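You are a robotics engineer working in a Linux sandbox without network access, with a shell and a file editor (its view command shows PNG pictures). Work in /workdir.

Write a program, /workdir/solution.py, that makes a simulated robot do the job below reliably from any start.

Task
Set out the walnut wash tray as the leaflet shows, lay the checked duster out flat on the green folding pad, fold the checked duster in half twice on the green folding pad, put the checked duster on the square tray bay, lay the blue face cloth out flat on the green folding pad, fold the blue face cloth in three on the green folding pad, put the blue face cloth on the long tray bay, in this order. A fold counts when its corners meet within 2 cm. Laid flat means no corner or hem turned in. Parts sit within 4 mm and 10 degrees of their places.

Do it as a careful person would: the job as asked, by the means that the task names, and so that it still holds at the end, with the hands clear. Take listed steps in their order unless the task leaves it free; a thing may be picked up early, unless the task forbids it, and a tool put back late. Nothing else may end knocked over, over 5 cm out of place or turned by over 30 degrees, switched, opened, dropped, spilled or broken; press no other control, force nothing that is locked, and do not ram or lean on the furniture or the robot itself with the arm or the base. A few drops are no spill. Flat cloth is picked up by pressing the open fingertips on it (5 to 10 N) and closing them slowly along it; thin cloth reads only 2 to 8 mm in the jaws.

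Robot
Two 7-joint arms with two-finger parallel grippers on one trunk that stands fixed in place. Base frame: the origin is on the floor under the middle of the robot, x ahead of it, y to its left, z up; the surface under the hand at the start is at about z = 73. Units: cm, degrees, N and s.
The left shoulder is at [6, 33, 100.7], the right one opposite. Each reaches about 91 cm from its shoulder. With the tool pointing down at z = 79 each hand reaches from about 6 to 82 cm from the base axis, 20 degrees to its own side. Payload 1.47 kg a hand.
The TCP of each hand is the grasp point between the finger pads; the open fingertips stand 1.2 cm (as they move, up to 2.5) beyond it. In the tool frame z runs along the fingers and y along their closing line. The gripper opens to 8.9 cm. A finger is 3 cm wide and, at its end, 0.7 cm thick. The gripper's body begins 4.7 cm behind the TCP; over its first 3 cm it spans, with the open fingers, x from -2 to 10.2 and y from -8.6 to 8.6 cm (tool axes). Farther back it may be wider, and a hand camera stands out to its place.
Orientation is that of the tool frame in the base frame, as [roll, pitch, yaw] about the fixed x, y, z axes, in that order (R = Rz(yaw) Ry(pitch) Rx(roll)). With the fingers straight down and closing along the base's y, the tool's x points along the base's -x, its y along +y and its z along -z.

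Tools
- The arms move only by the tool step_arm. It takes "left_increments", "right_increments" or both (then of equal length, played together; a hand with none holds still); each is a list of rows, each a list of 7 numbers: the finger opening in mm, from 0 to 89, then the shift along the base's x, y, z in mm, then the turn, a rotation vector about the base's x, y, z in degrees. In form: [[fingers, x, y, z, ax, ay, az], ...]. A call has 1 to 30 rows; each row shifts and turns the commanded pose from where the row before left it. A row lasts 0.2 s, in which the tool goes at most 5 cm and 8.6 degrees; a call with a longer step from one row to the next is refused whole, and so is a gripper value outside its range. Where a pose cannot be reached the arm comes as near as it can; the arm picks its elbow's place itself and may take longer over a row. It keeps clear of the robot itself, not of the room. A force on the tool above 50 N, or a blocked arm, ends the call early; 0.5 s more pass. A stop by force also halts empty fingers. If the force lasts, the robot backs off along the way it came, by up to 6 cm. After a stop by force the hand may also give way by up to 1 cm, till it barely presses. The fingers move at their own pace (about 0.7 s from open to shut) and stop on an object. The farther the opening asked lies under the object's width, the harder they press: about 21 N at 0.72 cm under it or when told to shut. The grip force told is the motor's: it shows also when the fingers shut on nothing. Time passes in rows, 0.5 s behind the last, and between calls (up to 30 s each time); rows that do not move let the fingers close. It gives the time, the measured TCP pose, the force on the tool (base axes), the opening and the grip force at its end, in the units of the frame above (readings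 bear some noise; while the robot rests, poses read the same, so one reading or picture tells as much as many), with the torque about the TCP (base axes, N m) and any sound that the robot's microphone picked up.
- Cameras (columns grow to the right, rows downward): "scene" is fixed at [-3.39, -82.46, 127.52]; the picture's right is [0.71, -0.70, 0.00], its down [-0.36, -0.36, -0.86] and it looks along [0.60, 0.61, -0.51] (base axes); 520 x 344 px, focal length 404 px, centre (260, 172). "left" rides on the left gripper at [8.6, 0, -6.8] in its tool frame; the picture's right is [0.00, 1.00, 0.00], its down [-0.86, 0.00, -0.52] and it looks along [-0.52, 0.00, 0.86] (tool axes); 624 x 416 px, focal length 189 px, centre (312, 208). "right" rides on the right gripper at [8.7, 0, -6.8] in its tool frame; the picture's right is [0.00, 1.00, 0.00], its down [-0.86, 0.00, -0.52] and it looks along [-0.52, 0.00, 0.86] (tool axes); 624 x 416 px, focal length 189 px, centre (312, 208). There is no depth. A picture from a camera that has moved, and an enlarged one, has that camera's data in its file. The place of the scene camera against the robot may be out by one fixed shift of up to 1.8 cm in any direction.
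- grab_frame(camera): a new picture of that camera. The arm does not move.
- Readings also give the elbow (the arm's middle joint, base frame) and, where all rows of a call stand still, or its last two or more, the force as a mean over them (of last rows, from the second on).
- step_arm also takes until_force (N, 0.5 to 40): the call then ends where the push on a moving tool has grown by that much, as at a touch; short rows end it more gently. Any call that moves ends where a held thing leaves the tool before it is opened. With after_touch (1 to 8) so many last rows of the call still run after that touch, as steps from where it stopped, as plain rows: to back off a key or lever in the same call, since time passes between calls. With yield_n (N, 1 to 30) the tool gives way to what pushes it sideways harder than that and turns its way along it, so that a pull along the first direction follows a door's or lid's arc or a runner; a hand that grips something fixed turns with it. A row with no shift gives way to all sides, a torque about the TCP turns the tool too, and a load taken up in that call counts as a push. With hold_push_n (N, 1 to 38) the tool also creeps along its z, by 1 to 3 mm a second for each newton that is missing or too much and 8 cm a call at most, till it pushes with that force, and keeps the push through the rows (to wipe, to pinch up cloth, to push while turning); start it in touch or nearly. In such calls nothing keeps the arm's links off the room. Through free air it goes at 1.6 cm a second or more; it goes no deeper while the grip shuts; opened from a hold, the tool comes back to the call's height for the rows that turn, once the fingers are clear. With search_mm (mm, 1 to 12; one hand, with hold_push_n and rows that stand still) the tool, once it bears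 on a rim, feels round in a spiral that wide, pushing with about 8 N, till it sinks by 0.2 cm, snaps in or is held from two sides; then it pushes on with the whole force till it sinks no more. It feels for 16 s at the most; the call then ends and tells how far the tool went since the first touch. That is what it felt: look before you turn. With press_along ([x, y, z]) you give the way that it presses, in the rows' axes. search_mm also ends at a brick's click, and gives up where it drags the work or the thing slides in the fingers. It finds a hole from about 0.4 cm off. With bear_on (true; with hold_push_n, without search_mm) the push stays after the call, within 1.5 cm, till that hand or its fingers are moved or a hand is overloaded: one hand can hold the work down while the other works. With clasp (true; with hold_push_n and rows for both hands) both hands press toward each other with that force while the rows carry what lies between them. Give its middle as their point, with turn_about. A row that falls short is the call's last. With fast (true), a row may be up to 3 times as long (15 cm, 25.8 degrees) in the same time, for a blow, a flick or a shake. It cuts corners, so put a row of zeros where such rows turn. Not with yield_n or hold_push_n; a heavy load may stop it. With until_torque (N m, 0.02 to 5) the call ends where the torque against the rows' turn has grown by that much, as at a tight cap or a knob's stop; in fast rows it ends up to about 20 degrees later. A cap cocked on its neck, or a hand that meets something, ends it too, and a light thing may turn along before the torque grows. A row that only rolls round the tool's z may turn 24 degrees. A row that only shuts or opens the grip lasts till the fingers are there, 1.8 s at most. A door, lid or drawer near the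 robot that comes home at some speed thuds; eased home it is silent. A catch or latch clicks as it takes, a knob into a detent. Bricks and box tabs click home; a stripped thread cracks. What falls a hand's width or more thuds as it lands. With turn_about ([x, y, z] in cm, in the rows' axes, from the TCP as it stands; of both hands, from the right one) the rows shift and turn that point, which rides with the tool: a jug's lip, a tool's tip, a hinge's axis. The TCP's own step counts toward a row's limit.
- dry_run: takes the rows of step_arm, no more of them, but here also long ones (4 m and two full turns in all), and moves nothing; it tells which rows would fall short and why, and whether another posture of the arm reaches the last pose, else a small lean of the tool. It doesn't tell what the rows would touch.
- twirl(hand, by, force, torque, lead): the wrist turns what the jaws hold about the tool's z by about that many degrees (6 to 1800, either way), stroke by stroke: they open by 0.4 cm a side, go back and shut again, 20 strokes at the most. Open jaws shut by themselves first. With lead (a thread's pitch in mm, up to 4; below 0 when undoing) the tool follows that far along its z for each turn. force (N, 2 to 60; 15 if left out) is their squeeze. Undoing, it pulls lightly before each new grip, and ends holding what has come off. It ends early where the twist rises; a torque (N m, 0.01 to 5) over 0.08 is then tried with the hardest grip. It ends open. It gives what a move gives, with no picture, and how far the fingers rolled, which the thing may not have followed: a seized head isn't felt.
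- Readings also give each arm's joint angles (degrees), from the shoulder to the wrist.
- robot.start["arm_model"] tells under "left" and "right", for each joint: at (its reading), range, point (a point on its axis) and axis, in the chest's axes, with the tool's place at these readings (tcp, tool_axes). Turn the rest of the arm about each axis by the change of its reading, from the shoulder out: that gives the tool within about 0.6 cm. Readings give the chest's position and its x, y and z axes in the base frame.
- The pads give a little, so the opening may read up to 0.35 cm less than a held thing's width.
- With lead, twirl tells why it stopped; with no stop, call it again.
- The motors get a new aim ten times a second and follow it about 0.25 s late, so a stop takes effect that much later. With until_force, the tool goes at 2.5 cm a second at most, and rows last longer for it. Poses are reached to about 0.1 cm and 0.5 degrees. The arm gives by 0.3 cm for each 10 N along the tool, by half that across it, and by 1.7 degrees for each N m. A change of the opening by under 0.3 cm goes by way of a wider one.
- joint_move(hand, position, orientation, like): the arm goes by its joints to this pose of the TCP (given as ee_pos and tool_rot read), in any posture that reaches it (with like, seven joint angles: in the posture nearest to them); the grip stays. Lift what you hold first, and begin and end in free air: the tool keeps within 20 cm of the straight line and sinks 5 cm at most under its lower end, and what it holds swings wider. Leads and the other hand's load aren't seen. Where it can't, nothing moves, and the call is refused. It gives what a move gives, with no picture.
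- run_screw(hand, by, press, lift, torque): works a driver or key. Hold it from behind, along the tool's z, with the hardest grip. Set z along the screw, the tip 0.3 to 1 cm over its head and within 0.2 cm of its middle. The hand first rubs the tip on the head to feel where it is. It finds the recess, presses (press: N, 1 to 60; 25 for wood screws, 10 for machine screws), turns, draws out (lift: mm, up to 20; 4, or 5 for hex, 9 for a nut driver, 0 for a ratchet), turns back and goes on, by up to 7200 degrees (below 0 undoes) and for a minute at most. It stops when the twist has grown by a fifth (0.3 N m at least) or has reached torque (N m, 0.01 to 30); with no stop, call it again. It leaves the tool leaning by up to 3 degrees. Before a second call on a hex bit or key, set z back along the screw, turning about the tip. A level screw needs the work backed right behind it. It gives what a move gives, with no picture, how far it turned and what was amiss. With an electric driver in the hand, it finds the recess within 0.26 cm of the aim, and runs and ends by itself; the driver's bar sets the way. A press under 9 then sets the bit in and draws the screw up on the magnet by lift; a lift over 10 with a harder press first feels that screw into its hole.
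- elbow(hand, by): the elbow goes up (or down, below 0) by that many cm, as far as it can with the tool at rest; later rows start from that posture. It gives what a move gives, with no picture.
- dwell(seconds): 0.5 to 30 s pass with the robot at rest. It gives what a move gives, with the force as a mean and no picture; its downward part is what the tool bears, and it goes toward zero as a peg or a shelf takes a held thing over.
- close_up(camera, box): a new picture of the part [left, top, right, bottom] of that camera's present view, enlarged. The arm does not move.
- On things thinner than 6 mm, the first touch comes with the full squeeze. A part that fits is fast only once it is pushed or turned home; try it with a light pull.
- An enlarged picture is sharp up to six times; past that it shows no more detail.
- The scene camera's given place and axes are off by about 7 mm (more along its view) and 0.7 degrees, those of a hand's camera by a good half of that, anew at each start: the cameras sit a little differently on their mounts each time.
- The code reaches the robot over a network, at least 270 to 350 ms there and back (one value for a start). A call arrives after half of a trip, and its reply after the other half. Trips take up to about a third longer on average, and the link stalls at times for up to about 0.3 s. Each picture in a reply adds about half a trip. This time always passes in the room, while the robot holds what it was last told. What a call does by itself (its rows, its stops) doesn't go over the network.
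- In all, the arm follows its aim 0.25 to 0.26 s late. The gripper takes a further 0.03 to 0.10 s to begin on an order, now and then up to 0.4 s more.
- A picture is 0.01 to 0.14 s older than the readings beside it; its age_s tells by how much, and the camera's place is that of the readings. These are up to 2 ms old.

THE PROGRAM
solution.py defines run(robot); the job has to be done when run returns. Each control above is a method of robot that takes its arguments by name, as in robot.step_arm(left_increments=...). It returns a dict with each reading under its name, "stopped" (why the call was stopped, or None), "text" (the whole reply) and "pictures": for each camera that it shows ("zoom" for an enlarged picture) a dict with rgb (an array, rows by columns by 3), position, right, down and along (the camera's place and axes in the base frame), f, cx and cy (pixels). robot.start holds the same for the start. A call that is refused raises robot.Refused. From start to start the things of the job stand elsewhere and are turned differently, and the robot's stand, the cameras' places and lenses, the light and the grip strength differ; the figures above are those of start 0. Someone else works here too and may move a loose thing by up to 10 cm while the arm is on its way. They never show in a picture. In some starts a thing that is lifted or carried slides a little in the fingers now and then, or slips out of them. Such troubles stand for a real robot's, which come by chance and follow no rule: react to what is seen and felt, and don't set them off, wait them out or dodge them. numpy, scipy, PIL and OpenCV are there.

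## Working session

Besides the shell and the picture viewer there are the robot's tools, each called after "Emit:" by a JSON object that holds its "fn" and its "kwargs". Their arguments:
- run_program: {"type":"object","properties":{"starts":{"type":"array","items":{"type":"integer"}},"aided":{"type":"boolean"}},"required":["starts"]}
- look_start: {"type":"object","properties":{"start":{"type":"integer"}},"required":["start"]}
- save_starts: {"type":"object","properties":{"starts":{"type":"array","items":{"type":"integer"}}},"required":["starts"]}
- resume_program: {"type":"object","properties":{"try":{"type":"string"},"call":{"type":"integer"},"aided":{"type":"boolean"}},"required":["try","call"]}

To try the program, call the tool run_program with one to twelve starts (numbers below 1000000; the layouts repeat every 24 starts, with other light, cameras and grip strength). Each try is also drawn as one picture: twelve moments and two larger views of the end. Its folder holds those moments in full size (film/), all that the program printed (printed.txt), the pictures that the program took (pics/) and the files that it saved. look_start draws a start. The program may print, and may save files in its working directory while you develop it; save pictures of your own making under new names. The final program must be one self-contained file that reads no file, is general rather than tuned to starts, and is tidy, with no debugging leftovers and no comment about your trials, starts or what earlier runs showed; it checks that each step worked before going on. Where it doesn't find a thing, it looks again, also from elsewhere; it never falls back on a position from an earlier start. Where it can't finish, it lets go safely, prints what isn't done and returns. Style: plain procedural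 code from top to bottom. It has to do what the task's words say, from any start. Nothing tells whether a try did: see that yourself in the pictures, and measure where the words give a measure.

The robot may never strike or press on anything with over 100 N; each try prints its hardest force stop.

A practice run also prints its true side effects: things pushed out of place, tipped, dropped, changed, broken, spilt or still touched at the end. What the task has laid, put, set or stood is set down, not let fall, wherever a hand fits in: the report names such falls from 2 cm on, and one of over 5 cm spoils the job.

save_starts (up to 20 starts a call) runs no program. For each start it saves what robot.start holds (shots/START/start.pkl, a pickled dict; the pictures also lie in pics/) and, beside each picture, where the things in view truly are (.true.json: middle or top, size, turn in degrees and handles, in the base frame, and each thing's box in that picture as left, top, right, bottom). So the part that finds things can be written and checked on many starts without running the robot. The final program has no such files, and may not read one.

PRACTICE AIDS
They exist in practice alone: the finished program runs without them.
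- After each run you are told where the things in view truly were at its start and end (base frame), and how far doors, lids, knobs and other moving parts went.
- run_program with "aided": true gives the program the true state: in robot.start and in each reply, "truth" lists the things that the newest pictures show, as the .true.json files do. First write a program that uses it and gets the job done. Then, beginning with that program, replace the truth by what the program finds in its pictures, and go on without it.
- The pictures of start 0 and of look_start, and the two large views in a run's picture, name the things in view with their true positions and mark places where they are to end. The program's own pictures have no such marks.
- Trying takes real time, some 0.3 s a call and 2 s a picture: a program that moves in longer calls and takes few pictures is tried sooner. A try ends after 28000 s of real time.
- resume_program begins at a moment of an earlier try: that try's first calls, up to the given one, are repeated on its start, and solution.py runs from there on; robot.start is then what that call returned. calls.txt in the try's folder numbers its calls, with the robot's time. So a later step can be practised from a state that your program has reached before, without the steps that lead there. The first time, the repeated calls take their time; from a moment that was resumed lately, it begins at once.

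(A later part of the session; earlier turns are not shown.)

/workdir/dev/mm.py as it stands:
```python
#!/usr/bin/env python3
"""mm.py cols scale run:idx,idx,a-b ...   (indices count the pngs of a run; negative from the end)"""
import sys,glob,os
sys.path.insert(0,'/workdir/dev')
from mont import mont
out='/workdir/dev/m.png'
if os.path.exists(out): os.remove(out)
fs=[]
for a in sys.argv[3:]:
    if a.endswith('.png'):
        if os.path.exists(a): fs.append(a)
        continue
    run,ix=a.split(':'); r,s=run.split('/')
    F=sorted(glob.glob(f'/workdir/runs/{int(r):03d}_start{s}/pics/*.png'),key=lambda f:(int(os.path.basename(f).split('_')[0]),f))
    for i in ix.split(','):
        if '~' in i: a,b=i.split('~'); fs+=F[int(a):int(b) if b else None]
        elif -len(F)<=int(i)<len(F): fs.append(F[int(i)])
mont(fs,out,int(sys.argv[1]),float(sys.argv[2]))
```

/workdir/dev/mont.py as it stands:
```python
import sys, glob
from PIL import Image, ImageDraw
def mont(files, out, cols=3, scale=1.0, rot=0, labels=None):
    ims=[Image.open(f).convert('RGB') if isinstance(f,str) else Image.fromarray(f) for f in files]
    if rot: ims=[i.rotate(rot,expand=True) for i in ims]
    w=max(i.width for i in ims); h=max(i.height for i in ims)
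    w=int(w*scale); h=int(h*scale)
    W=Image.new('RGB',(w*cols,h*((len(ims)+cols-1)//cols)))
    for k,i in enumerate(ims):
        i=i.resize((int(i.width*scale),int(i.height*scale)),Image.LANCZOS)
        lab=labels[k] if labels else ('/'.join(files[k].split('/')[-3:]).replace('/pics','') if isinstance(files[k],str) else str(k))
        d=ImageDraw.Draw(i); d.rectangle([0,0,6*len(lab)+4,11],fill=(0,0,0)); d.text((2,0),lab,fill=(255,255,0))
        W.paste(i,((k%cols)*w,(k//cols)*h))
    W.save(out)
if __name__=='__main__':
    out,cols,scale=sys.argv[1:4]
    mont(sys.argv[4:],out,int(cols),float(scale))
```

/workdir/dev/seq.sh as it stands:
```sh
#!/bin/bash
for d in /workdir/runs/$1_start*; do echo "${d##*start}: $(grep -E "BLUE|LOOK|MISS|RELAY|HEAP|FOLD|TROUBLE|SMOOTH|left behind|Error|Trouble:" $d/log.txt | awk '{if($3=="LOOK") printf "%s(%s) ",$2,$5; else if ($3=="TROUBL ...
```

Emit:
{"fn": "run_program", "kwargs": {"starts": [0,12,4,5,10,6,16,3,7,15,22,8], "aided": true}}

```text
start 0: the program ran to its end; ended at 538 s after 205 calls; force stops 0; side effects: none; picture: runs/021_start0/film.png
truly, at the start (base frame, cm): white soap dish middle [74.2, -0.9, 74.2], turned -75.0 degrees; lilac guest soap middle [70.5, 12.4, 74.2], turned 88.0 degrees; teal tooth mug middle [73.8, -13.5, 77.2], turned -121.0 degrees; green shampoo bottle middle [72.5, -29.0, 76.6], turned -93.0 degrees; orange shower gel bottle middle [74.1, -38.0, 76.6], turned 12.0 degrees; pink lotion bottle middle [71.8, -22.5, 76.6], turned 65.0 degrees; checked duster middle [43.1, 19.0, 74.8]; green folding pad top [50.5, -11.5, 73.3], turned 90.0 degrees; square tray bay top [44.3, -41.2, 73.6], turned 90.0 degrees; blue face cloth middle [63.1, 24.0, 75.3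]; long tray bay top [50.5, -56.6, 73.6], turned 90.0 degrees; walnut wash tray middle [50.5, -47.5, 73.9], turned -90.0 degrees
truly, at the end (base frame, cm): white soap dish middle [74.2, -0.9, 74.2], turned -75.0 degrees; lilac guest soap middle [70.5, 12.4, 74.2], turned 88.0 degrees; teal tooth mug middle [73.8, -13.5, 77.2], turned -121.0 degrees; green shampoo bottle middle [72.5, -29.0, 76.6], turned -93.0 degrees; orange shower gel bottle middle [74.1, -38.0, 76.6], turned 12.0 degrees; pink lotion bottle middle [71.6, -22.5, 76.6], turned 63.0 degrees; checked duster middle [44.6, -40.5, 74.1]; green folding pad top [50.5, -11.5, 73.3], turned 90.0 degrees; square tray bay top [44.3, -41.2, 73.6], turned 90.0 degrees; blue face cloth middle [50.6, -7.4, 73.9]; long tray bay top [50.5, -56.6, 73.6], turned 90.0 degrees; walnut wash tray middle [50.5, -47.5, 73.9], turned -90.0 degrees

start 12: the program ran to its end; ended at 701 s after 251 calls; force stops 0; side effects: none; picture: runs/021_start12/film.png
truly, at the start (base frame, cm): white soap dish middle [76.2, 3.2, 74.2], turned -67.0 degrees; lilac guest soap middle [76.2, 17.0, 74.2], turned 43.0 degrees; teal tooth mug middle [77.1, -10.6, 77.2], turned 40.0 degrees; green shampoo bottle middle [73.1, -41.7, 76.6], turned 14.0 degrees; orange shower gel bottle middle [75.4, -25.6, 76.6], turned -162.0 degrees; pink lotion bottle middle [70.1, -5.6, 76.6], turned 92.0 degrees; checked duster middle [36.3, 26.4, 74.4]; green folding pad top [50.5, -1.5, 73.3], turned 90.0 degrees; square tray bay top [44.3, -31.2, 73.6], turned 90.0 degrees; blue face cloth middle [60.4, 28.7, 75.2]; long tray bay top [50.5, -46.6, 73.6], turned 90.0 degrees; walnut wash tray middle [50.5, -37.5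, 73.9], turned -90.0 degrees; wash tray leaflet middle [92.9, -5.0, 86.3], turned -90.0 degrees
truly, at the end (base frame, cm): white soap dish middle [76.2, 3.2, 74.2], turned -67.0 degrees; lilac guest soap middle [76.2, 17.0, 74.2], turned 43.0 degrees; teal tooth mug middle [77.1, -10.6, 77.2], turned 40.0 degrees; green shampoo bottle middle [73.1, -41.7, 76.6], turned 14.0 degrees; orange shower gel bottle middle [75.4, -25.6, 76.6], turned -162.0 degrees; pink lotion bottle middle [70.1, -5.6, 76.6], turned 92.0 degrees; checked duster middle [44.2, -31.2, 74.2]; green folding pad top [50.5, -1.5, 73.3], turned 90.0 degrees; square tray bay top [44.3, -31.2, 73.6], turned 90.0 degrees; blue face cloth middle [48.3, -44.9, 74.8]; long tray bay top [50.5, -46.6, 73.6], turned 90.0 degrees; walnut wash tray middle [50.5, -37.5, 73.9], turned -90.0 degrees

start 4: the program ran to its end; ended at 991 s after 358 calls; force stops 0; side effects: none; picture: runs/021_start4/film.png
truly, at the start (base frame, cm): white soap dish middle [68.6, 9.7, 74.2], turned 95.0 degrees; lilac guest soap middle [70.3, -6.7, 74.2], turned 148.0 degrees; teal tooth mug middle [71.3, -29.8, 77.2], turned 175.0 degrees; green shampoo bottle middle [67.8, -20.2, 76.6], turned -129.0 degrees; orange shower gel bottle middle [67.0, -39.1, 76.6], turned -18.0 degrees; pink lotion bottle middle [73.1, 1.2, 76.6], turned 86.0 degrees; checked duster middle [40.0, 30.1, 75.2]; green folding pad top [45.5, -1.5, 73.3], turned 90.0 degrees; square tray bay top [39.3, -31.2, 73.6], turned 90.0 degrees; blue face cloth middle [65.7, 31.2, 74.9]; long tray bay top [45.5, -46.6, 73.6], turned 90.0 degrees; walnut wash tray middle [45.5, -37.5, 73.9], turned -90.0 degrees
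truly, at the end (base frame, cm): white soap dish middle [68.6, 9.7, 74.2], turned 95.0 degrees; lilac guest soap middle [70.3, -6.7, 74.2], turned 148.0 degrees; teal tooth mug middle [71.3, -29.8, 77.2], turned 175.0 degrees; green shampoo bottle middle [67.8, -20.2, 76.6], turned -129.0 degrees; orange shower gel bottle middle [67.0, -39.1, 76.6], turned -18.0 degrees; pink lotion bottle middle [73.1, 1.2, 76.6], turned 86.0 degrees; checked duster middle [52.3, -45.4, 75.1]; green folding pad top [45.5, -1.5, 73.3], turned 90.0 degrees; square tray bay top [39.3, -31.2, 73.6], turned 90.0 degrees; blue face cloth middle [47.9, -44.9, 75.6]; long tray bay top [45.5, -46.6, 73.6], turned 90.0 degrees; walnut wash tray middle [45.5, -37.5, 73.9], turned -90.0 degrees

start 5: the program ran to its end; ended at 716 s after 250 calls; force stops 0; side effects: none; picture: runs/021_start5/film.png
truly, at the start (base frame, cm): white soap dish middle [63.7, -1.0, 74.2], turned -78.0 degrees; lilac guest soap middle [64.8, 14.9, 74.2], turned -172.0 degrees; teal tooth mug middle [64.5, -15.6, 77.2], turned -166.0 degrees; green shampoo bottle middle [67.9, -23.6, 76.6], turned 143.0 degrees; orange shower gel bottle middle [59.9, -36.1, 76.6], turned -115.0 degrees; pink lotion bottle middle [71.8, -34.2, 76.6], turned -104.0 degrees; checked duster middle [27.2, 24.7, 74.5]; green folding pad top [40.5, -1.5, 73.3], turned 90.0 degrees; square tray bay top [34.3, -31.2, 73.6], turned 90.0 degrees; blue face cloth middle [50.0, 35.5, 74.9]; long tray bay top [40.5, -46.6, 73.6], turned 90.0 degrees; walnut wash tray middle [40.5, -37.5, 73.9], turned -90.0 degrees; wash tray leaflet middle [82.1, -2.0, 86.3], turned -88.0 degrees
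truly, at the end (base frame, cm): white soap dish middle [63.7, -1.0, 74.2], turned -78.0 degrees; lilac guest soap middle [64.8, 14.9, 74.2], turned -172.0 degrees; teal tooth mug middle [66.9, -16.2, 77.2], turned -174.0 degrees; green shampoo bottle middle [67.9, -23.6, 76.6], turned 143.0 degrees; orange shower gel bottle middle [59.9, -36.1, 76.6], turned -115.0 degrees; pink lotion bottle middle [71.8, -34.2, 76.6], turned -104.0 degrees; checked duster middle [34.1, -30.6, 74.4]; green folding pad top [40.5, -1.5, 73.3], turned 90.0 degrees; square tray bay top [34.3, -31.2, 73.6], turned 90.0 degrees; blue face cloth middle [42.1, -46.6, 74.6]; long tray bay top [40.5, -46.6, 73.6], turned 90.0 degrees; walnut wash tray middle [40.5, -37.5, 73.9], turned -90.0 degrees

start 10: the program ran to its end; ended at 612 s after 221 calls; force stops 1, the hardest at 50 N; side effects: none; picture: runs/021_start10/film.png
truly, at the start (base frame, cm): white soap dish middle [69.2, 15.5, 74.2], turned -91.0 degrees; lilac guest soap middle [68.0, 28.4, 74.2], turned -153.0 degrees; teal tooth mug middle [68.7, 5.6, 77.2], turned -169.0 degrees; green shampoo bottle middle [65.4, -18.7, 76.6], turned -118.0 degrees; orange shower gel bottle middle [67.2, -8.0, 76.6], turned 25.0 degrees; pink lotion bottle middle [71.5, -22.2, 76.6], turned 118.0 degrees; checked duster middle [33.9, 35.1, 75.4]; green folding pad top [45.5, 8.5, 73.3], turned 90.0 degrees; square tray bay top [39.3, -21.2, 73.6], turned 90.0 degrees; blue face cloth middle [57.3, 44.7, 75.0]; long tray bay top [45.5, -36.6, 73.6], turned 90.0 degrees; walnut wash tray middle [45.5, -27.5, 73.9], turned -90.0 degrees; wash tray leaflet middle [85.9, 3.7, 86.3], turned -88.0 degrees
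truly, at the end (base frame, cm): white soap dish middle [69.2, 15.5, 74.2], turned -91.0 degrees; lilac guest soap middle [68.0, 28.4, 74.2], turned -153.0 degrees; teal tooth mug middle [69.0, 5.5, 77.2], turned -168.0 degrees; green shampoo bottle middle [65.4, -18.7, 76.6], turned -118.0 degrees; orange shower gel bottle middle [67.2, -8.0, 76.6], turned 25.0 degrees; pink lotion bottle middle [71.5, -22.2, 76.6], turned 118.0 degrees; checked duster middle [40.4, -19.7, 74.5]; green folding pad top [45.5, 8.5, 73.3], turned 90.0 degrees; square tray bay top [39.3, -21.2, 73.6], turned 90.0 degrees; blue face cloth middle [48.4, 4.8, 73.9]; long tray bay top [45.5, -36.6, 73.6], turned 90.0 degrees; walnut wash tray middle [45.5, -27.5, 73.9], turned -90.0 degrees

start 6: the program ran to its end; ended at 815 s after 295 calls; force stops 0; side effects: none; picture: runs/021_start6/film.png
truly, at the start (base frame, cm): white soap dish middle [64.3, -10.0, 74.2], turned 43.0 degrees; lilac guest soap middle [64.3, 14.9, 74.2], turned 59.0 degrees; teal tooth mug middle [70.3, -34.8, 77.2], turned 148.0 degrees; green shampoo bottle middle [59.6, -46.0, 76.6], turned 169.0 degrees; orange shower gel bottle middle [62.0, -34.5, 76.6], turned -148.0 degrees; pink lotion bottle middle [63.5, -25.3, 76.6], turned -48.0 degrees; checked duster middle [28.4, 24.2, 75.0]; green folding pad top [40.5, -6.5, 73.3], turned 90.0 degrees; square tray bay top [34.3, -36.2, 73.6], turned 90.0 degrees; blue face cloth middle [51.2, 27.5, 75.4]; long tray bay top [40.5, -51.6, 73.6], turned 90.0 degrees; walnut wash tray middle [40.5, -42.5, 73.9], turned -90.0 degrees
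truly, at the end (base frame, cm): white soap dish middle [64.3, -10.0, 74.2], turned 43.0 degrees; lilac guest soap middle [64.3, 14.9, 74.2], turned 59.0 degrees; teal tooth mug middle [70.3, -34.8, 77.2], turned 148.0 degrees; green shampoo bottle middle [59.6, -46.0, 76.6], turned 169.0 degrees; orange shower gel bottle middle [62.0, -34.5, 76.6], turned -148.0 degrees; pink lotion bottle middle [63.5, -25.3, 76.6], turned -48.0 degrees; checked duster middle [34.2, -35.4, 74.1]; green folding pad top [40.5, -6.5, 73.3], turned 90.0 degrees; square tray bay top [34.3, -36.2, 73.6], turned 90.0 degrees; blue face cloth middle [43.0, -5.9, 74.1]; long tray bay top [40.5, -51.6, 73.6], turned 90.0 degrees; walnut wash tray middle [40.5, -42.5, 73.9], turned -90.0 degrees

start 16: the program ran to its end; ended at 805 s after 314 calls; force stops 1, the hardest at 50 N; side effects: none; picture: runs/021_start16/film.png
truly, at the start (base frame, cm): white soap dish middle [68.4, 10.1, 74.2], turned 90.0 degrees; lilac guest soap middle [60.2, 11.5, 74.2], turned -99.0 degrees; teal tooth mug middle [61.2, -1.8, 77.2], turned 90.0 degrees; green shampoo bottle middle [63.3, 22.8, 76.6], turned 120.0 degrees; orange shower gel bottle middle [68.1, -3.9, 76.6], turned -165.0 degrees; pink lotion bottle middle [61.7, -23.9, 76.6], turned -76.0 degrees; checked duster middle [37.4, 40.0, 74.7]; green folding pad top [40.5, 8.5, 73.3], turned 90.0 degrees; square tray bay top [34.3, -21.2, 73.6], turned 90.0 degrees; blue face cloth middle [53.7, 42.4, 74.8]; long tray bay top [40.5, -36.6, 73.6], turned 90.0 degrees; walnut wash tray middle [40.5, -27.5, 73.9], turned -90.0 degrees; wash tray leaflet middle [82.9, 5.0, 86.3], turned -90.0 degrees
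truly, at the end (base frame, cm): white soap dish middle [68.4, 10.1, 74.2], turned 90.0 degrees; lilac guest soap middle [60.3, 12.2, 74.3], turned -104.0 degrees; teal tooth mug middle [67.0, -1.0, 77.2], turned 96.0 degrees; green shampoo bottle middle [63.3, 22.8, 76.6], turned 120.0 degrees; orange shower gel bottle middle [69.3, -4.6, 76.6], turned -179.0 degrees; pink lotion bottle middle [61.7, -23.9, 76.6], turned -76.0 degrees; checked duster middle [34.3, -20.2, 74.0]; green folding pad top [40.5, 8.5, 73.3], turned 90.0 degrees; square tray bay top [34.3, -21.2, 73.6], turned 90.0 degrees; blue face cloth middle [44.9, 6.6, 73.7]; long tray bay top [40.5, -36.6, 73.6], turned 90.0 degrees; walnut wash tray middle [40.5, -27.5, 73.9], turned -90.0 degrees

start 3: the program ran to its end; ended at 905 s after 331 calls; force stops 1, the hardest at 50 N; side effects: none; picture: runs/021_start3/film.png
truly, at the start (base frame, cm): white soap dish middle [71.1, -2.7, 74.2], turned -87.0 degrees; lilac guest soap middle [70.3, 11.3, 74.2], turned 56.0 degrees; teal tooth mug middle [68.9, -14.0, 77.2], turned -161.0 degrees; green shampoo bottle middle [69.6, -42.3, 76.6], turned -92.0 degrees; orange shower gel bottle middle [70.7, -26.9, 76.6], turned 104.0 degrees; pink lotion bottle middle [75.4, -37.0, 76.6], turned -172.0 degrees; checked duster middle [35.9, 15.7, 75.4]; green folding pad top [45.5, -6.5, 73.3], turned 90.0 degrees; square tray bay top [39.3, -36.2, 73.6], turned 90.0 degrees; blue face cloth middle [58.1, 25.9, 75.0]; long tray bay top [45.5, -51.6, 73.6], turned 90.0 degrees; walnut wash tray middle [45.5, -42.5, 73.9], turned -90.0 degrees
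truly, at the end (base frame, cm): white soap dish middle [71.1, -2.7, 74.2], turned -87.0 degrees; lilac guest soap middle [70.3, 11.3, 74.2], turned 56.0 degrees; teal tooth mug middle [69.0, -14.0, 77.2], turned -160.0 degrees; green shampoo bottle middle [69.6, -42.3, 76.6], turned -92.0 degrees; orange shower gel bottle middle [70.7, -26.9, 76.6], turned 104.0 degrees; pink lotion bottle middle [75.4, -37.0, 76.6], turned -172.0 degrees; checked duster middle [38.9, -35.3, 74.3]; green folding pad top [45.5, -6.5, 73.3], turned 90.0 degrees; square tray bay top [39.3, -36.2, 73.6], turned 90.0 degrees; blue face cloth middle [52.3, -12.0, 73.8]; long tray bay top [45.5, -51.6, 73.6], turned 90.0 degrees; walnut wash tray middle [45.5, -42.5, 73.9], turned -90.0 degrees

start 7: the program ran to its end; ended at 599 s after 227 calls; force stops 0; side effects: none; picture: runs/021_start7/film.png
truly, at the start (base frame, cm): white soap dish middle [70.5, 9.1, 74.2], turned 20.0 degrees; lilac guest soap middle [72.4, 22.7, 74.2], turned -38.0 degrees; teal tooth mug middle [72.5, -7.2, 77.2], turned -80.0 degrees; green shampoo bottle middle [67.2, -22.6, 76.6], turned -173.0 degrees; orange shower gel bottle middle [70.0, -39.1, 76.6], turned -28.0 degrees; pink lotion bottle middle [66.6, -16.7, 76.6], turned 102.0 degrees; checked duster middle [37.4, 34.1, 74.8]; green folding pad top [45.5, 3.5, 73.3], turned 90.0 degrees; square tray bay top [39.3, -26.2, 73.6], turned 90.0 degrees; blue face cloth middle [57.0, 33.1, 75.1]; long tray bay top [45.5, -41.6, 73.6], turned 90.0 degrees; walnut wash tray middle [45.5, -32.5, 73.9], turned -90.0 degrees
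truly, at the end (base frame, cm): white soap dish middle [70.5, 9.1, 74.2], turned 20.0 degrees; lilac guest soap middle [72.4, 22.7, 74.2], turned -38.0 degrees; teal tooth mug middle [72.5, -7.2, 77.2], turned -80.0 degrees; green shampoo bottle middle [67.2, -22.6, 76.6], turned -173.0 degrees; orange shower gel bottle middle [70.0, -39.1, 76.6], turned -28.0 degrees; pink lotion bottle middle [66.6, -16.7, 76.6], turned 102.0 degrees; checked duster middle [39.4, -25.7, 74.1]; green folding pad top [45.5, 3.5, 73.3], turned 90.0 degrees; square tray bay top [39.3, -26.2, 73.6], turned 90.0 degrees; blue face cloth middle [45.2, -1.8, 73.8]; long tray bay top [45.5, -41.6, 73.6], turned 90.0 degrees; walnut wash tray middle [45.5, -32.5, 73.9], turned -90.0 degrees

start 15: the program ran to its end; ended at 795 s after 283 calls; force stops 1, the hardest at 50 N; side effects: none; picture: runs/021_start15/film.png
truly, at the start (base frame, cm): white soap dish middle [74.0, 14.0, 74.2], turned -99.0 degrees; lilac guest soap middle [74.9, 30.2, 74.2], turned -43.0 degrees; teal tooth mug middle [72.7, 2.6, 77.2], turned -93.0 degrees; green shampoo bottle middle [70.3, -13.8, 76.6], turned -130.0 degrees; orange shower gel bottle middle [69.8, -5.9, 76.6], turned -35.0 degrees; pink lotion bottle middle [77.5, -11.1, 76.6], turned 18.0 degrees; checked duster middle [34.3, 34.3, 72.8]; green folding pad top [50.5, 8.5, 73.3], turned 90.0 degrees; square tray bay top [44.3, -21.2, 73.6], turned 90.0 degrees; blue face cloth middle [59.0, 43.8, 75.1]; long tray bay top [50.5, -36.6, 73.6], turned 90.0 degrees; walnut wash tray middle [50.5, -27.5, 73.9], turned -90.0 degrees
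truly, at the end (base frame, cm): white soap dish middle [74.0, 14.0, 74.2], turned -99.0 degrees; lilac guest soap middle [74.9, 30.2, 74.2], turned -43.0 degrees; teal tooth mug middle [73.0, 2.6, 77.2], turned -93.0 degrees; green shampoo bottle middle [70.3, -13.8, 76.6], turned -130.0 degrees; orange shower gel bottle middle [70.7, -6.4, 76.6], turned -45.0 degrees; pink lotion bottle middle [77.5, -11.1, 76.6], turned 18.0 degrees; checked duster middle [44.0, -20.4, 74.3]; green folding pad top [50.5, 8.5, 73.3], turned 90.0 degrees; square tray bay top [44.2, -21.2, 73.6], turned 90.0 degrees; blue face cloth middle [51.4, 3.0, 73.8]; long tray bay top [50.5, -36.6, 73.6], turned 90.0 degrees; walnut wash tray middle [50.5, -27.5, 73.9], turned -90.0 degrees

start 22: the program ran to its end; ended at 571 s after 218 calls; force stops 1, the hardest at 52 N; side effects: none; picture: runs/021_start22/film.png
truly, at the start (base frame, cm): white soap dish middle [75.2, 8.2, 74.2], turned -83.0 degrees; lilac guest soap middle [75.4, 18.2, 74.2], turned -156.0 degrees; teal tooth mug middle [76.7, -2.0, 77.2], turned 38.0 degrees; green shampoo bottle middle [77.5, -31.7, 76.6], turned -106.0 degrees; orange shower gel bottle middle [70.9, -9.1, 76.6], turned 172.0 degrees; pink lotion bottle middle [70.7, -16.5, 76.6], turned -92.0 degrees; checked duster middle [39.6, 30.5, 74.6]; green folding pad top [50.5, 3.5, 73.3], turned 90.0 degrees; square tray bay top [44.3, -26.2, 73.6], turned 90.0 degrees; blue face cloth middle [60.5, 32.4, 75.2]; long tray bay top [50.5, -41.6, 73.6], turned 90.0 degrees; walnut wash tray middle [50.5, -32.5, 73.9], turned -90.0 degrees; wash tray leaflet middle [92.9, 0.0, 86.3], turned -90.0 degrees
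truly, at the end (base frame, cm): white soap dish middle [75.2, 8.2, 74.2], turned -83.0 degrees; lilac guest soap middle [75.4, 18.2, 74.2], turned -156.0 degrees; teal tooth mug middle [76.7, -2.0, 77.2], turned 38.0 degrees; green shampoo bottle middle [77.5, -31.7, 76.6], turned -106.0 degrees; orange shower gel bottle middle [70.8, -9.1, 76.6], turned 171.0 degrees; pink lotion bottle middle [70.7, -16.5, 76.6], turned -92.0 degrees; checked duster middle [43.9, -25.3, 74.1]; green folding pad top [50.5, 3.5, 73.3], turned 90.0 degrees; square tray bay top [44.3, -26.2, 73.6], turned 90.0 degrees; blue face cloth middle [48.1, -1.7, 73.8]; long tray bay top [50.5, -41.6, 73.6], turned 90.0 degrees; walnut wash tray middle [50.5, -32.5, 73.9], turned -90.0 degrees

start 8: the program ran to its end; ended at 738 s after 261 calls; force stops 1, the hardest at 55 N; side effects: none; picture: runs/021_start8/film.png
truly, at the start (base frame, cm): white soap dish middle [68.2, 4.1, 74.2], turned -159.0 degrees; lilac guest soap middle [68.0, 21.8, 74.2], turned 152.0 degrees; teal tooth mug middle [73.0, -12.9, 77.2], turned 51.0 degrees; green shampoo bottle middle [75.9, -27.5, 76.6], turned 88.0 degrees; orange shower gel bottle middle [72.3, -21.7, 76.6], turned -19.0 degrees; pink lotion bottle middle [65.3, -15.8, 76.6], turned -162.0 degrees; checked duster middle [43.5, 33.2, 75.0]; green folding pad top [45.5, 3.5, 73.3], turned 90.0 degrees; square tray bay top [39.3, -26.2, 73.6], turned 90.0 degrees; blue face cloth middle [59.8, 29.3, 74.7]; long tray bay top [45.5, -41.6, 73.6], turned 90.0 degrees
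truly, at the end (base frame, cm): white soap dish middle [68.2, 4.1, 74.2], turned -159.0 degrees; lilac guest soap middle [68.0, 21.8, 74.2], turned 152.0 degrees; teal tooth mug middle [73.0, -12.9, 77.2], turned 51.0 degrees; green shampoo bottle middle [75.9, -27.5, 76.6], turned 88.0 degrees; orange shower gel bottle middle [72.3, -21.7, 76.6], turned -19.0 degrees; pink lotion bottle middle [65.3, -15.8, 76.6], turned -162.0 degrees; checked duster middle [39.1, -25.6, 74.3]; green folding pad top [45.5, 3.5, 73.3], turned 90.0 degrees; square tray bay top [39.2, -26.2, 73.6], turned 90.0 degrees; blue face cloth middle [50.2, -2.6, 74.1]; long tray bay top [45.5, -41.6, 73.6], turned 90.0 degrees; walnut wash tray middle [45.5, -32.5, 73.9], turned -90.0 degrees
```

```bash
cd /workdir; for s in 0 12 4 5 10 6 16 3 7 15 22 8; do echo "== $s"; awk '/BLUE/{f=1} f' runs/021_start$s/log.txt | awk '/FOLD/{f=1} f' | grep -v -e TRUE -e "far hem" -e "short of" -e tidied -e "\[end" | sed -e 's/ K \[.*//' -e 's/rt=[0-9]* //' -e 's/|.*//' | awk '/early/{n++; if(n>2) next} {print}' | cut -c1-210; done
```

```text
== 0
449s #39 FOLD
466s #39 [pinched] L[60.34, -15.68, 76.1] w0.24 R[39.1, -15.59, 75.97] w0.61
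484s #42 LOOK area 204 sides [26.6, 7.8, 25.6, 7.9] gaps [0.2, 0.2, 0.2, 0.2] mid [-0.8, 5.1]
484s #42 SLING (3.2, 0.4, 0, True)
496s #42 [pinched] L[39.04, -4.16, 75.99] w0.84 R[60.75, -6.18, 76.45] w0.41
500s #43 [lifted] L[40.13, -2.54, 91.74] w0.21 R[59.28, -7.08, 91.09] w0.33
515s #43 early row 22 (row 22: joint 6, 7 at its end (1 is at the shoulder); short by 0.8 cm and 7.0 degr
516s #43 early row 1 (row 1: joint 6, 7 at its end (1 is at the shoulder); short by 0.9 cm and 7.0 degree
521s #43 short left [40.0, 21.69, 104.0, 270.0, 0.0, 0.0, 89.0] [39.06, 18.89, 99.19] [219.14, 5.92, -12.06] [-95.9, -58.5, 67.3, 121.8, -115.4, -94.4, 175.4]
521s #43 TROUBLE the left hand did not get there    move({'left': goal(place('left') + [0, 12, 8])}, {'left': park('left')})
531s #43 short left [40.0, 21.69, 104.0, 270.0, 0.0, 0.0, 89.0] [39.01, 19.68, 99.1] [221.41, 6.55, -11.54] [-96.4, -59.5, 66.3, 123.0, -115.2, -94.5, 175.7]
== 12
546s #46 FOLD
563s #46 [pinched] L[60.48, -6.49, 75.92] w0.23 R[38.35, -5.56, 75.94] w0.56
586s #49 LOOK area 221 sides [7.3, 26.1, 9.8, 25.5] gaps [0.1, 0.5, 0.5, 0.5] mid [-1.3, 5.7]
586s #49 SLING (3.2, 0.6, 0, True)
598s #49 [pinched] L[38.85, 3.69, 76.31] w0.65 R[59.98, 4.65, 76.53] w0.26
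600s #50 [lifted] L[39.86, 5.5, 91.79] w0.36 R[58.76, 3.46, 91.14] w0.23
623s #51 LOOK area 209 sides [7.4, 26.5, 9.9, 23.6] gaps [0.3, 1.1, 1.3, 0.3] mid [-0.2, 4.3]
623s #51 SLING (2.4, 0.4, 0, True)
634s #51 [pinched] L[39.72, 1.4, 76.07] w0.2 R[61.5, 3.94, 76.14] w0.71
638s #52 [lifted] L[40.59, 3.16, 91.76] w0.2 R[60.17, 2.73, 91.28] w0.24
661s #53 LOOK area 253 sides [27.4, 13.6, 24.2, 6.5] gaps [0.1, 0.5, 0.3, 0.1] mid [-0.1, 2.5]
661s #53 SLING (3.2, 0.45, 44, False)
673s #53 [pinched] L[40.45, 2.96, 76.37] w0.66 R[61.36, -0.31, 75.93] w0.64
676s #54 [lifted] L[41.41, 3.17, 91.89] w0.23 R[59.44, -0.53, 91.3] w0.16
699s #55 LOOK area 233 sides [6.3, 24.7, 16.2, 20.3] gaps [0.3, 2.3, 2.8, 1.3] mid [-1.4, -43.4]
== 4
835s #66 FOLD
852s #66 [pinched] L[58.1, -7.43, 76.27] w0.79 R[40.06, -8.4, 76.38] w0.78
878s #69 LOOK area 184 sides [8.4, 22.1, 8.2, 22.9] gaps [0.3, 0.1, 0.7, 0.7] mid [3.7, 2.9]
878s #69 SLING (2.4, 0.4, 0, True)
889s #69 [pinched] L[39.57, 0.25, 76.35] w0.18 R[59.1, 2.6, 76.44] w0.28
892s #70 [lifted] L[40.7, 2.2, 91.89] w0.18 R[57.95, 2.14, 91.29] w0.15
914s #71 LOOK area 229 sides [20.0, 11.9, 24.6, 10.4] gaps [0.7, 0.6, 1.8, 0.5] mid [0.3, 3.0]
914s #71 SLING (3.2, 0.45, 44, True)
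925s #71 [pinched] L[37.07, 2.49, 76.24] w0.51 R[55.27, 2.27, 76.36] w0.7
928s #72 [lifted] L[38.08, 3.02, 91.92] w0.18 R[53.78, 2.82, 91.31] w0.47
951s #73 LOOK area 206 sides [9.0, 21.9, 11.0, 23.8] gaps [0.1, 0.5, 0.4, 3.0] mid [0.6, 4.5]
951s #73 SLING (3.2, 0.4, 0, False)
962s #73 [pinched] L[37.23, 1.87, 76.03] w0.19 R[55.78, 4.41, 76.22] w0.56
965s #74 [lifted] L[37.9, 3.38, 91.73] w0.19 R[53.99, 4.77, 91.21] w0.25
990s #75 LOOK area 189 sides [24.3, 9.0, 19.0, 8.8] gaps [0.1, 0.7, 0.7, 0.6] mid [1.7, -43.2]
== 5
558s #45 FOLD
576s #45 [pinched] L[54.23, -6.41, 75.93] w0.24 R[33.35, -6.47, 75.94] w0.59
595s #48 LOOK area 222 sides [9.5, 25.1, 8.4, 24.8] gaps [0.2, 0.5, 0.2, 0.1] mid [2.7, 6.0]
595s #48 SLING (3.2, 0.45, 44, True)
606s #48 [pinched] L[33.15, 5.65, 76.25] w0.77 R[53.59, 4.55, 76.02] w0.68
609s #49 [lifted] L[34.31, 6.24, 91.99] w0.27 R[51.92, 4.46, 91.23] w0.29
636s #50 LOOK area 216 sides [24.4, 8.4, 24.1, 9.6] gaps [0.2, 0.4, 0.2, 0.8] mid [1.4, 7.0]
636s #50 SLING (3.2, 0.4, 0, True)
647s #50 [pinched] L[32.26, 6.58, 76.09] w1.29 R[51.93, 4.34, 75.95] w0.75
650s #51 [lifted] L[33.51, 8.06, 92.02] w1.24 R[50.2, 4.39, 91.25] w0.28
672s #52 LOOK area 222 sides [9.3, 25.0, 9.2, 23.5] gaps [0.1, 0.9, 1.1, 0.3] mid [0.9, 5.6]
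672s #52 SLING (3.2, 0.6, 0, False)
683s #52 [pinched] L[31.89, 3.06, 76.13] w1.25 R[51.43, 5.22, 76.28] w0.52
686s #53 [lifted] L[32.75, 4.71, 91.94] w1.25 R[50.0, 4.81, 90.98] w0.45
692s #53 early row 22 (row 22: the arm would meet the other arm; short by 1.1 cm and 0.0 degrees)
715s #54 LOOK area 183 sides [25.7, 9.9, 20.4, 8.2] gaps [2.1, 2.2, 0.5, 0.5] mid [0.1, -45.0]
== 10
558s #43 FOLD
575s #43 [pinched] L[37.78, 12.13, 75.95] w0.6 R[59.39, 13.14, 75.95] w0.26
593s #46 LOOK area 227 sides [27.1, 8.0, 26.6, 9.1] gaps [0.7, 0.4, 0.6, 0.6] mid [3.2, -3.7]
593s #46 SLING (3.2, 0.4, 0, True)
600s #46 TROUBLE stopped in row 10 (right hand): the force on the tool passed its limit at 50 N (the readings are from after the stop); the commanded pose is now the measured one  move(above, pose(0.7))
== 6
649s #51 FOLD
665s #51 [pinched] L[51.75, -11.75, 75.96] w0.65 R[31.01, -10.62, 76.02] w0.71
685s #54 LOOK area 207 sides [25.3, 8.1, 25.3, 8.4] gaps [0.6, 0.4, 0.7, 0.3] mid [1.8, 4.8]
685s #54 SLING (3.2, 0.6, 0, True)
696s #54 [pinched] L[31.89, -1.14, 76.1] w0.71 R[52.7, -2.46, 76.02] w0.65
700s #55 [lifted] L[33.16, 0.47, 92.07] w0.26 R[50.95, -2.43, 91.48] w0.39
726s #56 LOOK area 199 sides [8.3, 25.8, 8.3, 23.6] gaps [0.2, 1.4, 0.4, 0.5] mid [1.4, 4.3]
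726s #56 SLING (2.4, 0.4, 0, True)
737s #56 [pinched] L[31.05, -3.73, 76.05] w0.19 R[52.71, -1.09, 75.98] w0.59
740s #57 [lifted] L[32.08, -2.01, 92.01] w0.19 R[50.98, -1.35, 91.36] w0.33
761s #58 LOOK area 215 sides [26.3, 8.1, 25.1, 9.6] gaps [0.4, 0.7, 0.6, 2.9] mid [1.4, 4.3]
761s #58 SLING (3.2, 0.45, 44, False)
773s #58 [pinched] L[31.42, -1.01, 76.44] w0.18 R[52.37, -2.72, 75.89] w0.39
775s #59 [lifted] L[32.54, -0.55, 91.89] w0.15 R[50.77, -2.39, 91.62] w0.39
778s #59 early row 7 (row 7: joint 1 at its end (1 is at the shoulder); short by 1.3 cm and 0.0 degrees)
780s #59 early row 1 (row 1: joint 1 at its end (1 is at the shoulder); short by 4.1 cm and 0.0 degrees)
793s #59 short left [31.15, -49.64, 91.97, 90.11, 15.1, -49.97, 0.0] [31.9, -17.1, 92.58] [88.68, 13.32, -45.34] [175.8, -17.7, -108.3, 139.8, 26.9, -14.2, -60.9]
793s #59 TROUBLE the left hand did not get there 6, 0.8, 1)])
== 16
782s #70 FOLD
788s #70 early row 9 (row 9: joint 1 at its end (1 is at the shoulder); short by 2.9 cm and 0.0 degrees)
790s #70 early row 1 (row 1: joint 1 at its end (1 is at the shoulder); short by 2.3 cm and 0.0 degrees)
790s #70 short left [34.51, 9.63, 76.5, 181.52, 0.0, 0.0, 48.0] [34.51, 9.6, 78.78] [181.5, -0.0, 0.1] [2.2, 2.1, 36.8, 149.7, -2.8, 28.7, 42.9]
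790s #70 TROUBLE the left hand did not get there ^^^^^^^^^^^^^^^^^^^^^^^^^^^^^^^^^^^^^^^^^^^^^^^^^^^^^
795s #70 short right [54.87, 7.68, 90.0, 181.52, 0.0, 0.0, 89.0] [55.15, 7.31, 86.33] [180.8, 0.49, 0.41] [175.2, -78.1, -88.4, 76.4, -79.1, 93.8, 71.4]
== 3
881s #66 FOLD
886s #66 early row 3 (row 3: the arm would meet the other arm; short by 0.9 cm and 1.0 degrees)
887s #66 early row 1 (row 1: the arm would meet the other arm; short by 3.2 cm and 2.0 degrees)
894s #66 short left [54.27, -21.93, 76.68, 137.2, 5.61, -5.2, 48.0] [54.2, -21.85, 81.68] [137.52, 7.06, -6.06] [26.6, 65.6, 46.9, 56.4, -48.4, 64.8, 25.2]
894s #66 TROUBLE the left hand did not get there ^^^^^^^^^^^^^^^^^^^^^^^^^^^^^^^^^^^^^^^^^^^^^^^^^^^^^
== 7
513s #43 FOLD
530s #43 [pinched] L[30.72, 7.29, 75.95] w0.47 R[51.79, 8.63, 75.96] w0.22
549s #46 LOOK area 231 sides [8.3, 25.3, 10.1, 25.7] gaps [0.8, 0.1, 0.3, 1.0] mid [-4.1, -3.8]
549s #46 SLING (3.2, 0.4, 0, True)
560s #46 [pinched] L[31.1, -1.56, 76.12] w0.61 R[52.25, 1.09, 76.1] w0.68
563s #47 [lifted] L[32.22, 0.61, 91.77] w0.23 R[50.22, 0.94, 91.05] w0.29
578s #47 early row 23 (row 23: joint 6, 7 at its end (1 is at the shoulder); short by 0.6 cm and 4.0 degr
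580s #47 early row 1 (row 1: joint 6, 7 at its end (1 is at the shoulder); short by 0.8 cm and 6.0 degree
583s #47 short left [40.0, 36.38, 104.0, 270.0, 0.0, 0.0, 89.0] [38.65, 32.38, 100.96] [235.54, 1.55, -7.26] [64.9, 52.7, -112.3, 117.9, -127.6, -94.5, 175.4]
583s #47 TROUBLE the left hand did not get there    move({'left': goal(place('left') + [0, 12, 8])}, {'left': park('left')})
590s #47 short left [40.0, 36.38, 104.0, 270.0, 0.0, 0.0, 89.0] [38.47, 32.88, 100.81] [237.5, 2.01, -6.5] [64.5, 54.1, -113.4, 118.9, -127.2, -94.6, 175.6]
== 15
740s #57 FOLD
756s #57 [pinched] L[40.9, 11.72, 75.95] w0.56 R[62.98, 12.5, 76.05] w0.25
775s #60 LOOK area 212 sides [26.8, 7.9, 26.7, 8.1] gaps [0.2, 0.2, 0.8, 0.9] mid [1.0, -5.4]
775s #60 SLING (3.2, 0.6, 0, True)
782s #60 TROUBLE stopped in row 10 (right hand): the force on the tool passed its limit at 50 N (the readings are from after the stop); the commanded pose is now the measured one  move(above, pose(0.7))
== 22
505s #45 FOLD
517s #45 [pinched] L[38.41, 7.69, 75.95] w0.71 R[60.52, 7.55, 75.95] w0.23
536s #48 LOOK area 212 sides [26.3, 8.0, 27.0, 8.1] gaps [0.7, 0.2, 0.7, 1.4] mid [-1.9, -5.0]
536s #48 SLING (2.4, 0.4, 0, True)
547s #48 [pinched] L[36.79, -0.68, 76.43] w0.02 R[60.58, -2.08, 76.0] w0.62
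547s #48 MISS ['left']
553s #48 TROUBLE stopped in row 13 (left hand): the force on the tool passed its limit at 52 N (the readings are from after the stop); the commanded pose is now the measured one ush_n=push)
== 8
667s #54 FOLD
685s #54 [pinched] L[39.48, 5.0, 75.95] w0.22 R[59.11, 5.78, 75.96] w0.7
706s #57 LOOK area 225 sides [26.7, 8.7, 26.6, 9.0] gaps [0.3, 1.5, 1.0, 2.5] mid [3.3, -5.5]
706s #57 SLING (3.2, 0.45, 44, True)
717s #57 TROUBLE stopped in row 13 (right hand): the force on the tool passed its limit at 55 N (the readings are from after the stop); the commanded pose is now the measured one sh_n=push)
```

```bash
cd /workdir; python3 dev/mm.py 4 0.5 21/0:41,42 21/7:45,46 21/12:48~55 21/5:47~54 21/6:53~59 21/4:68~71
```

```text
(no output)
```

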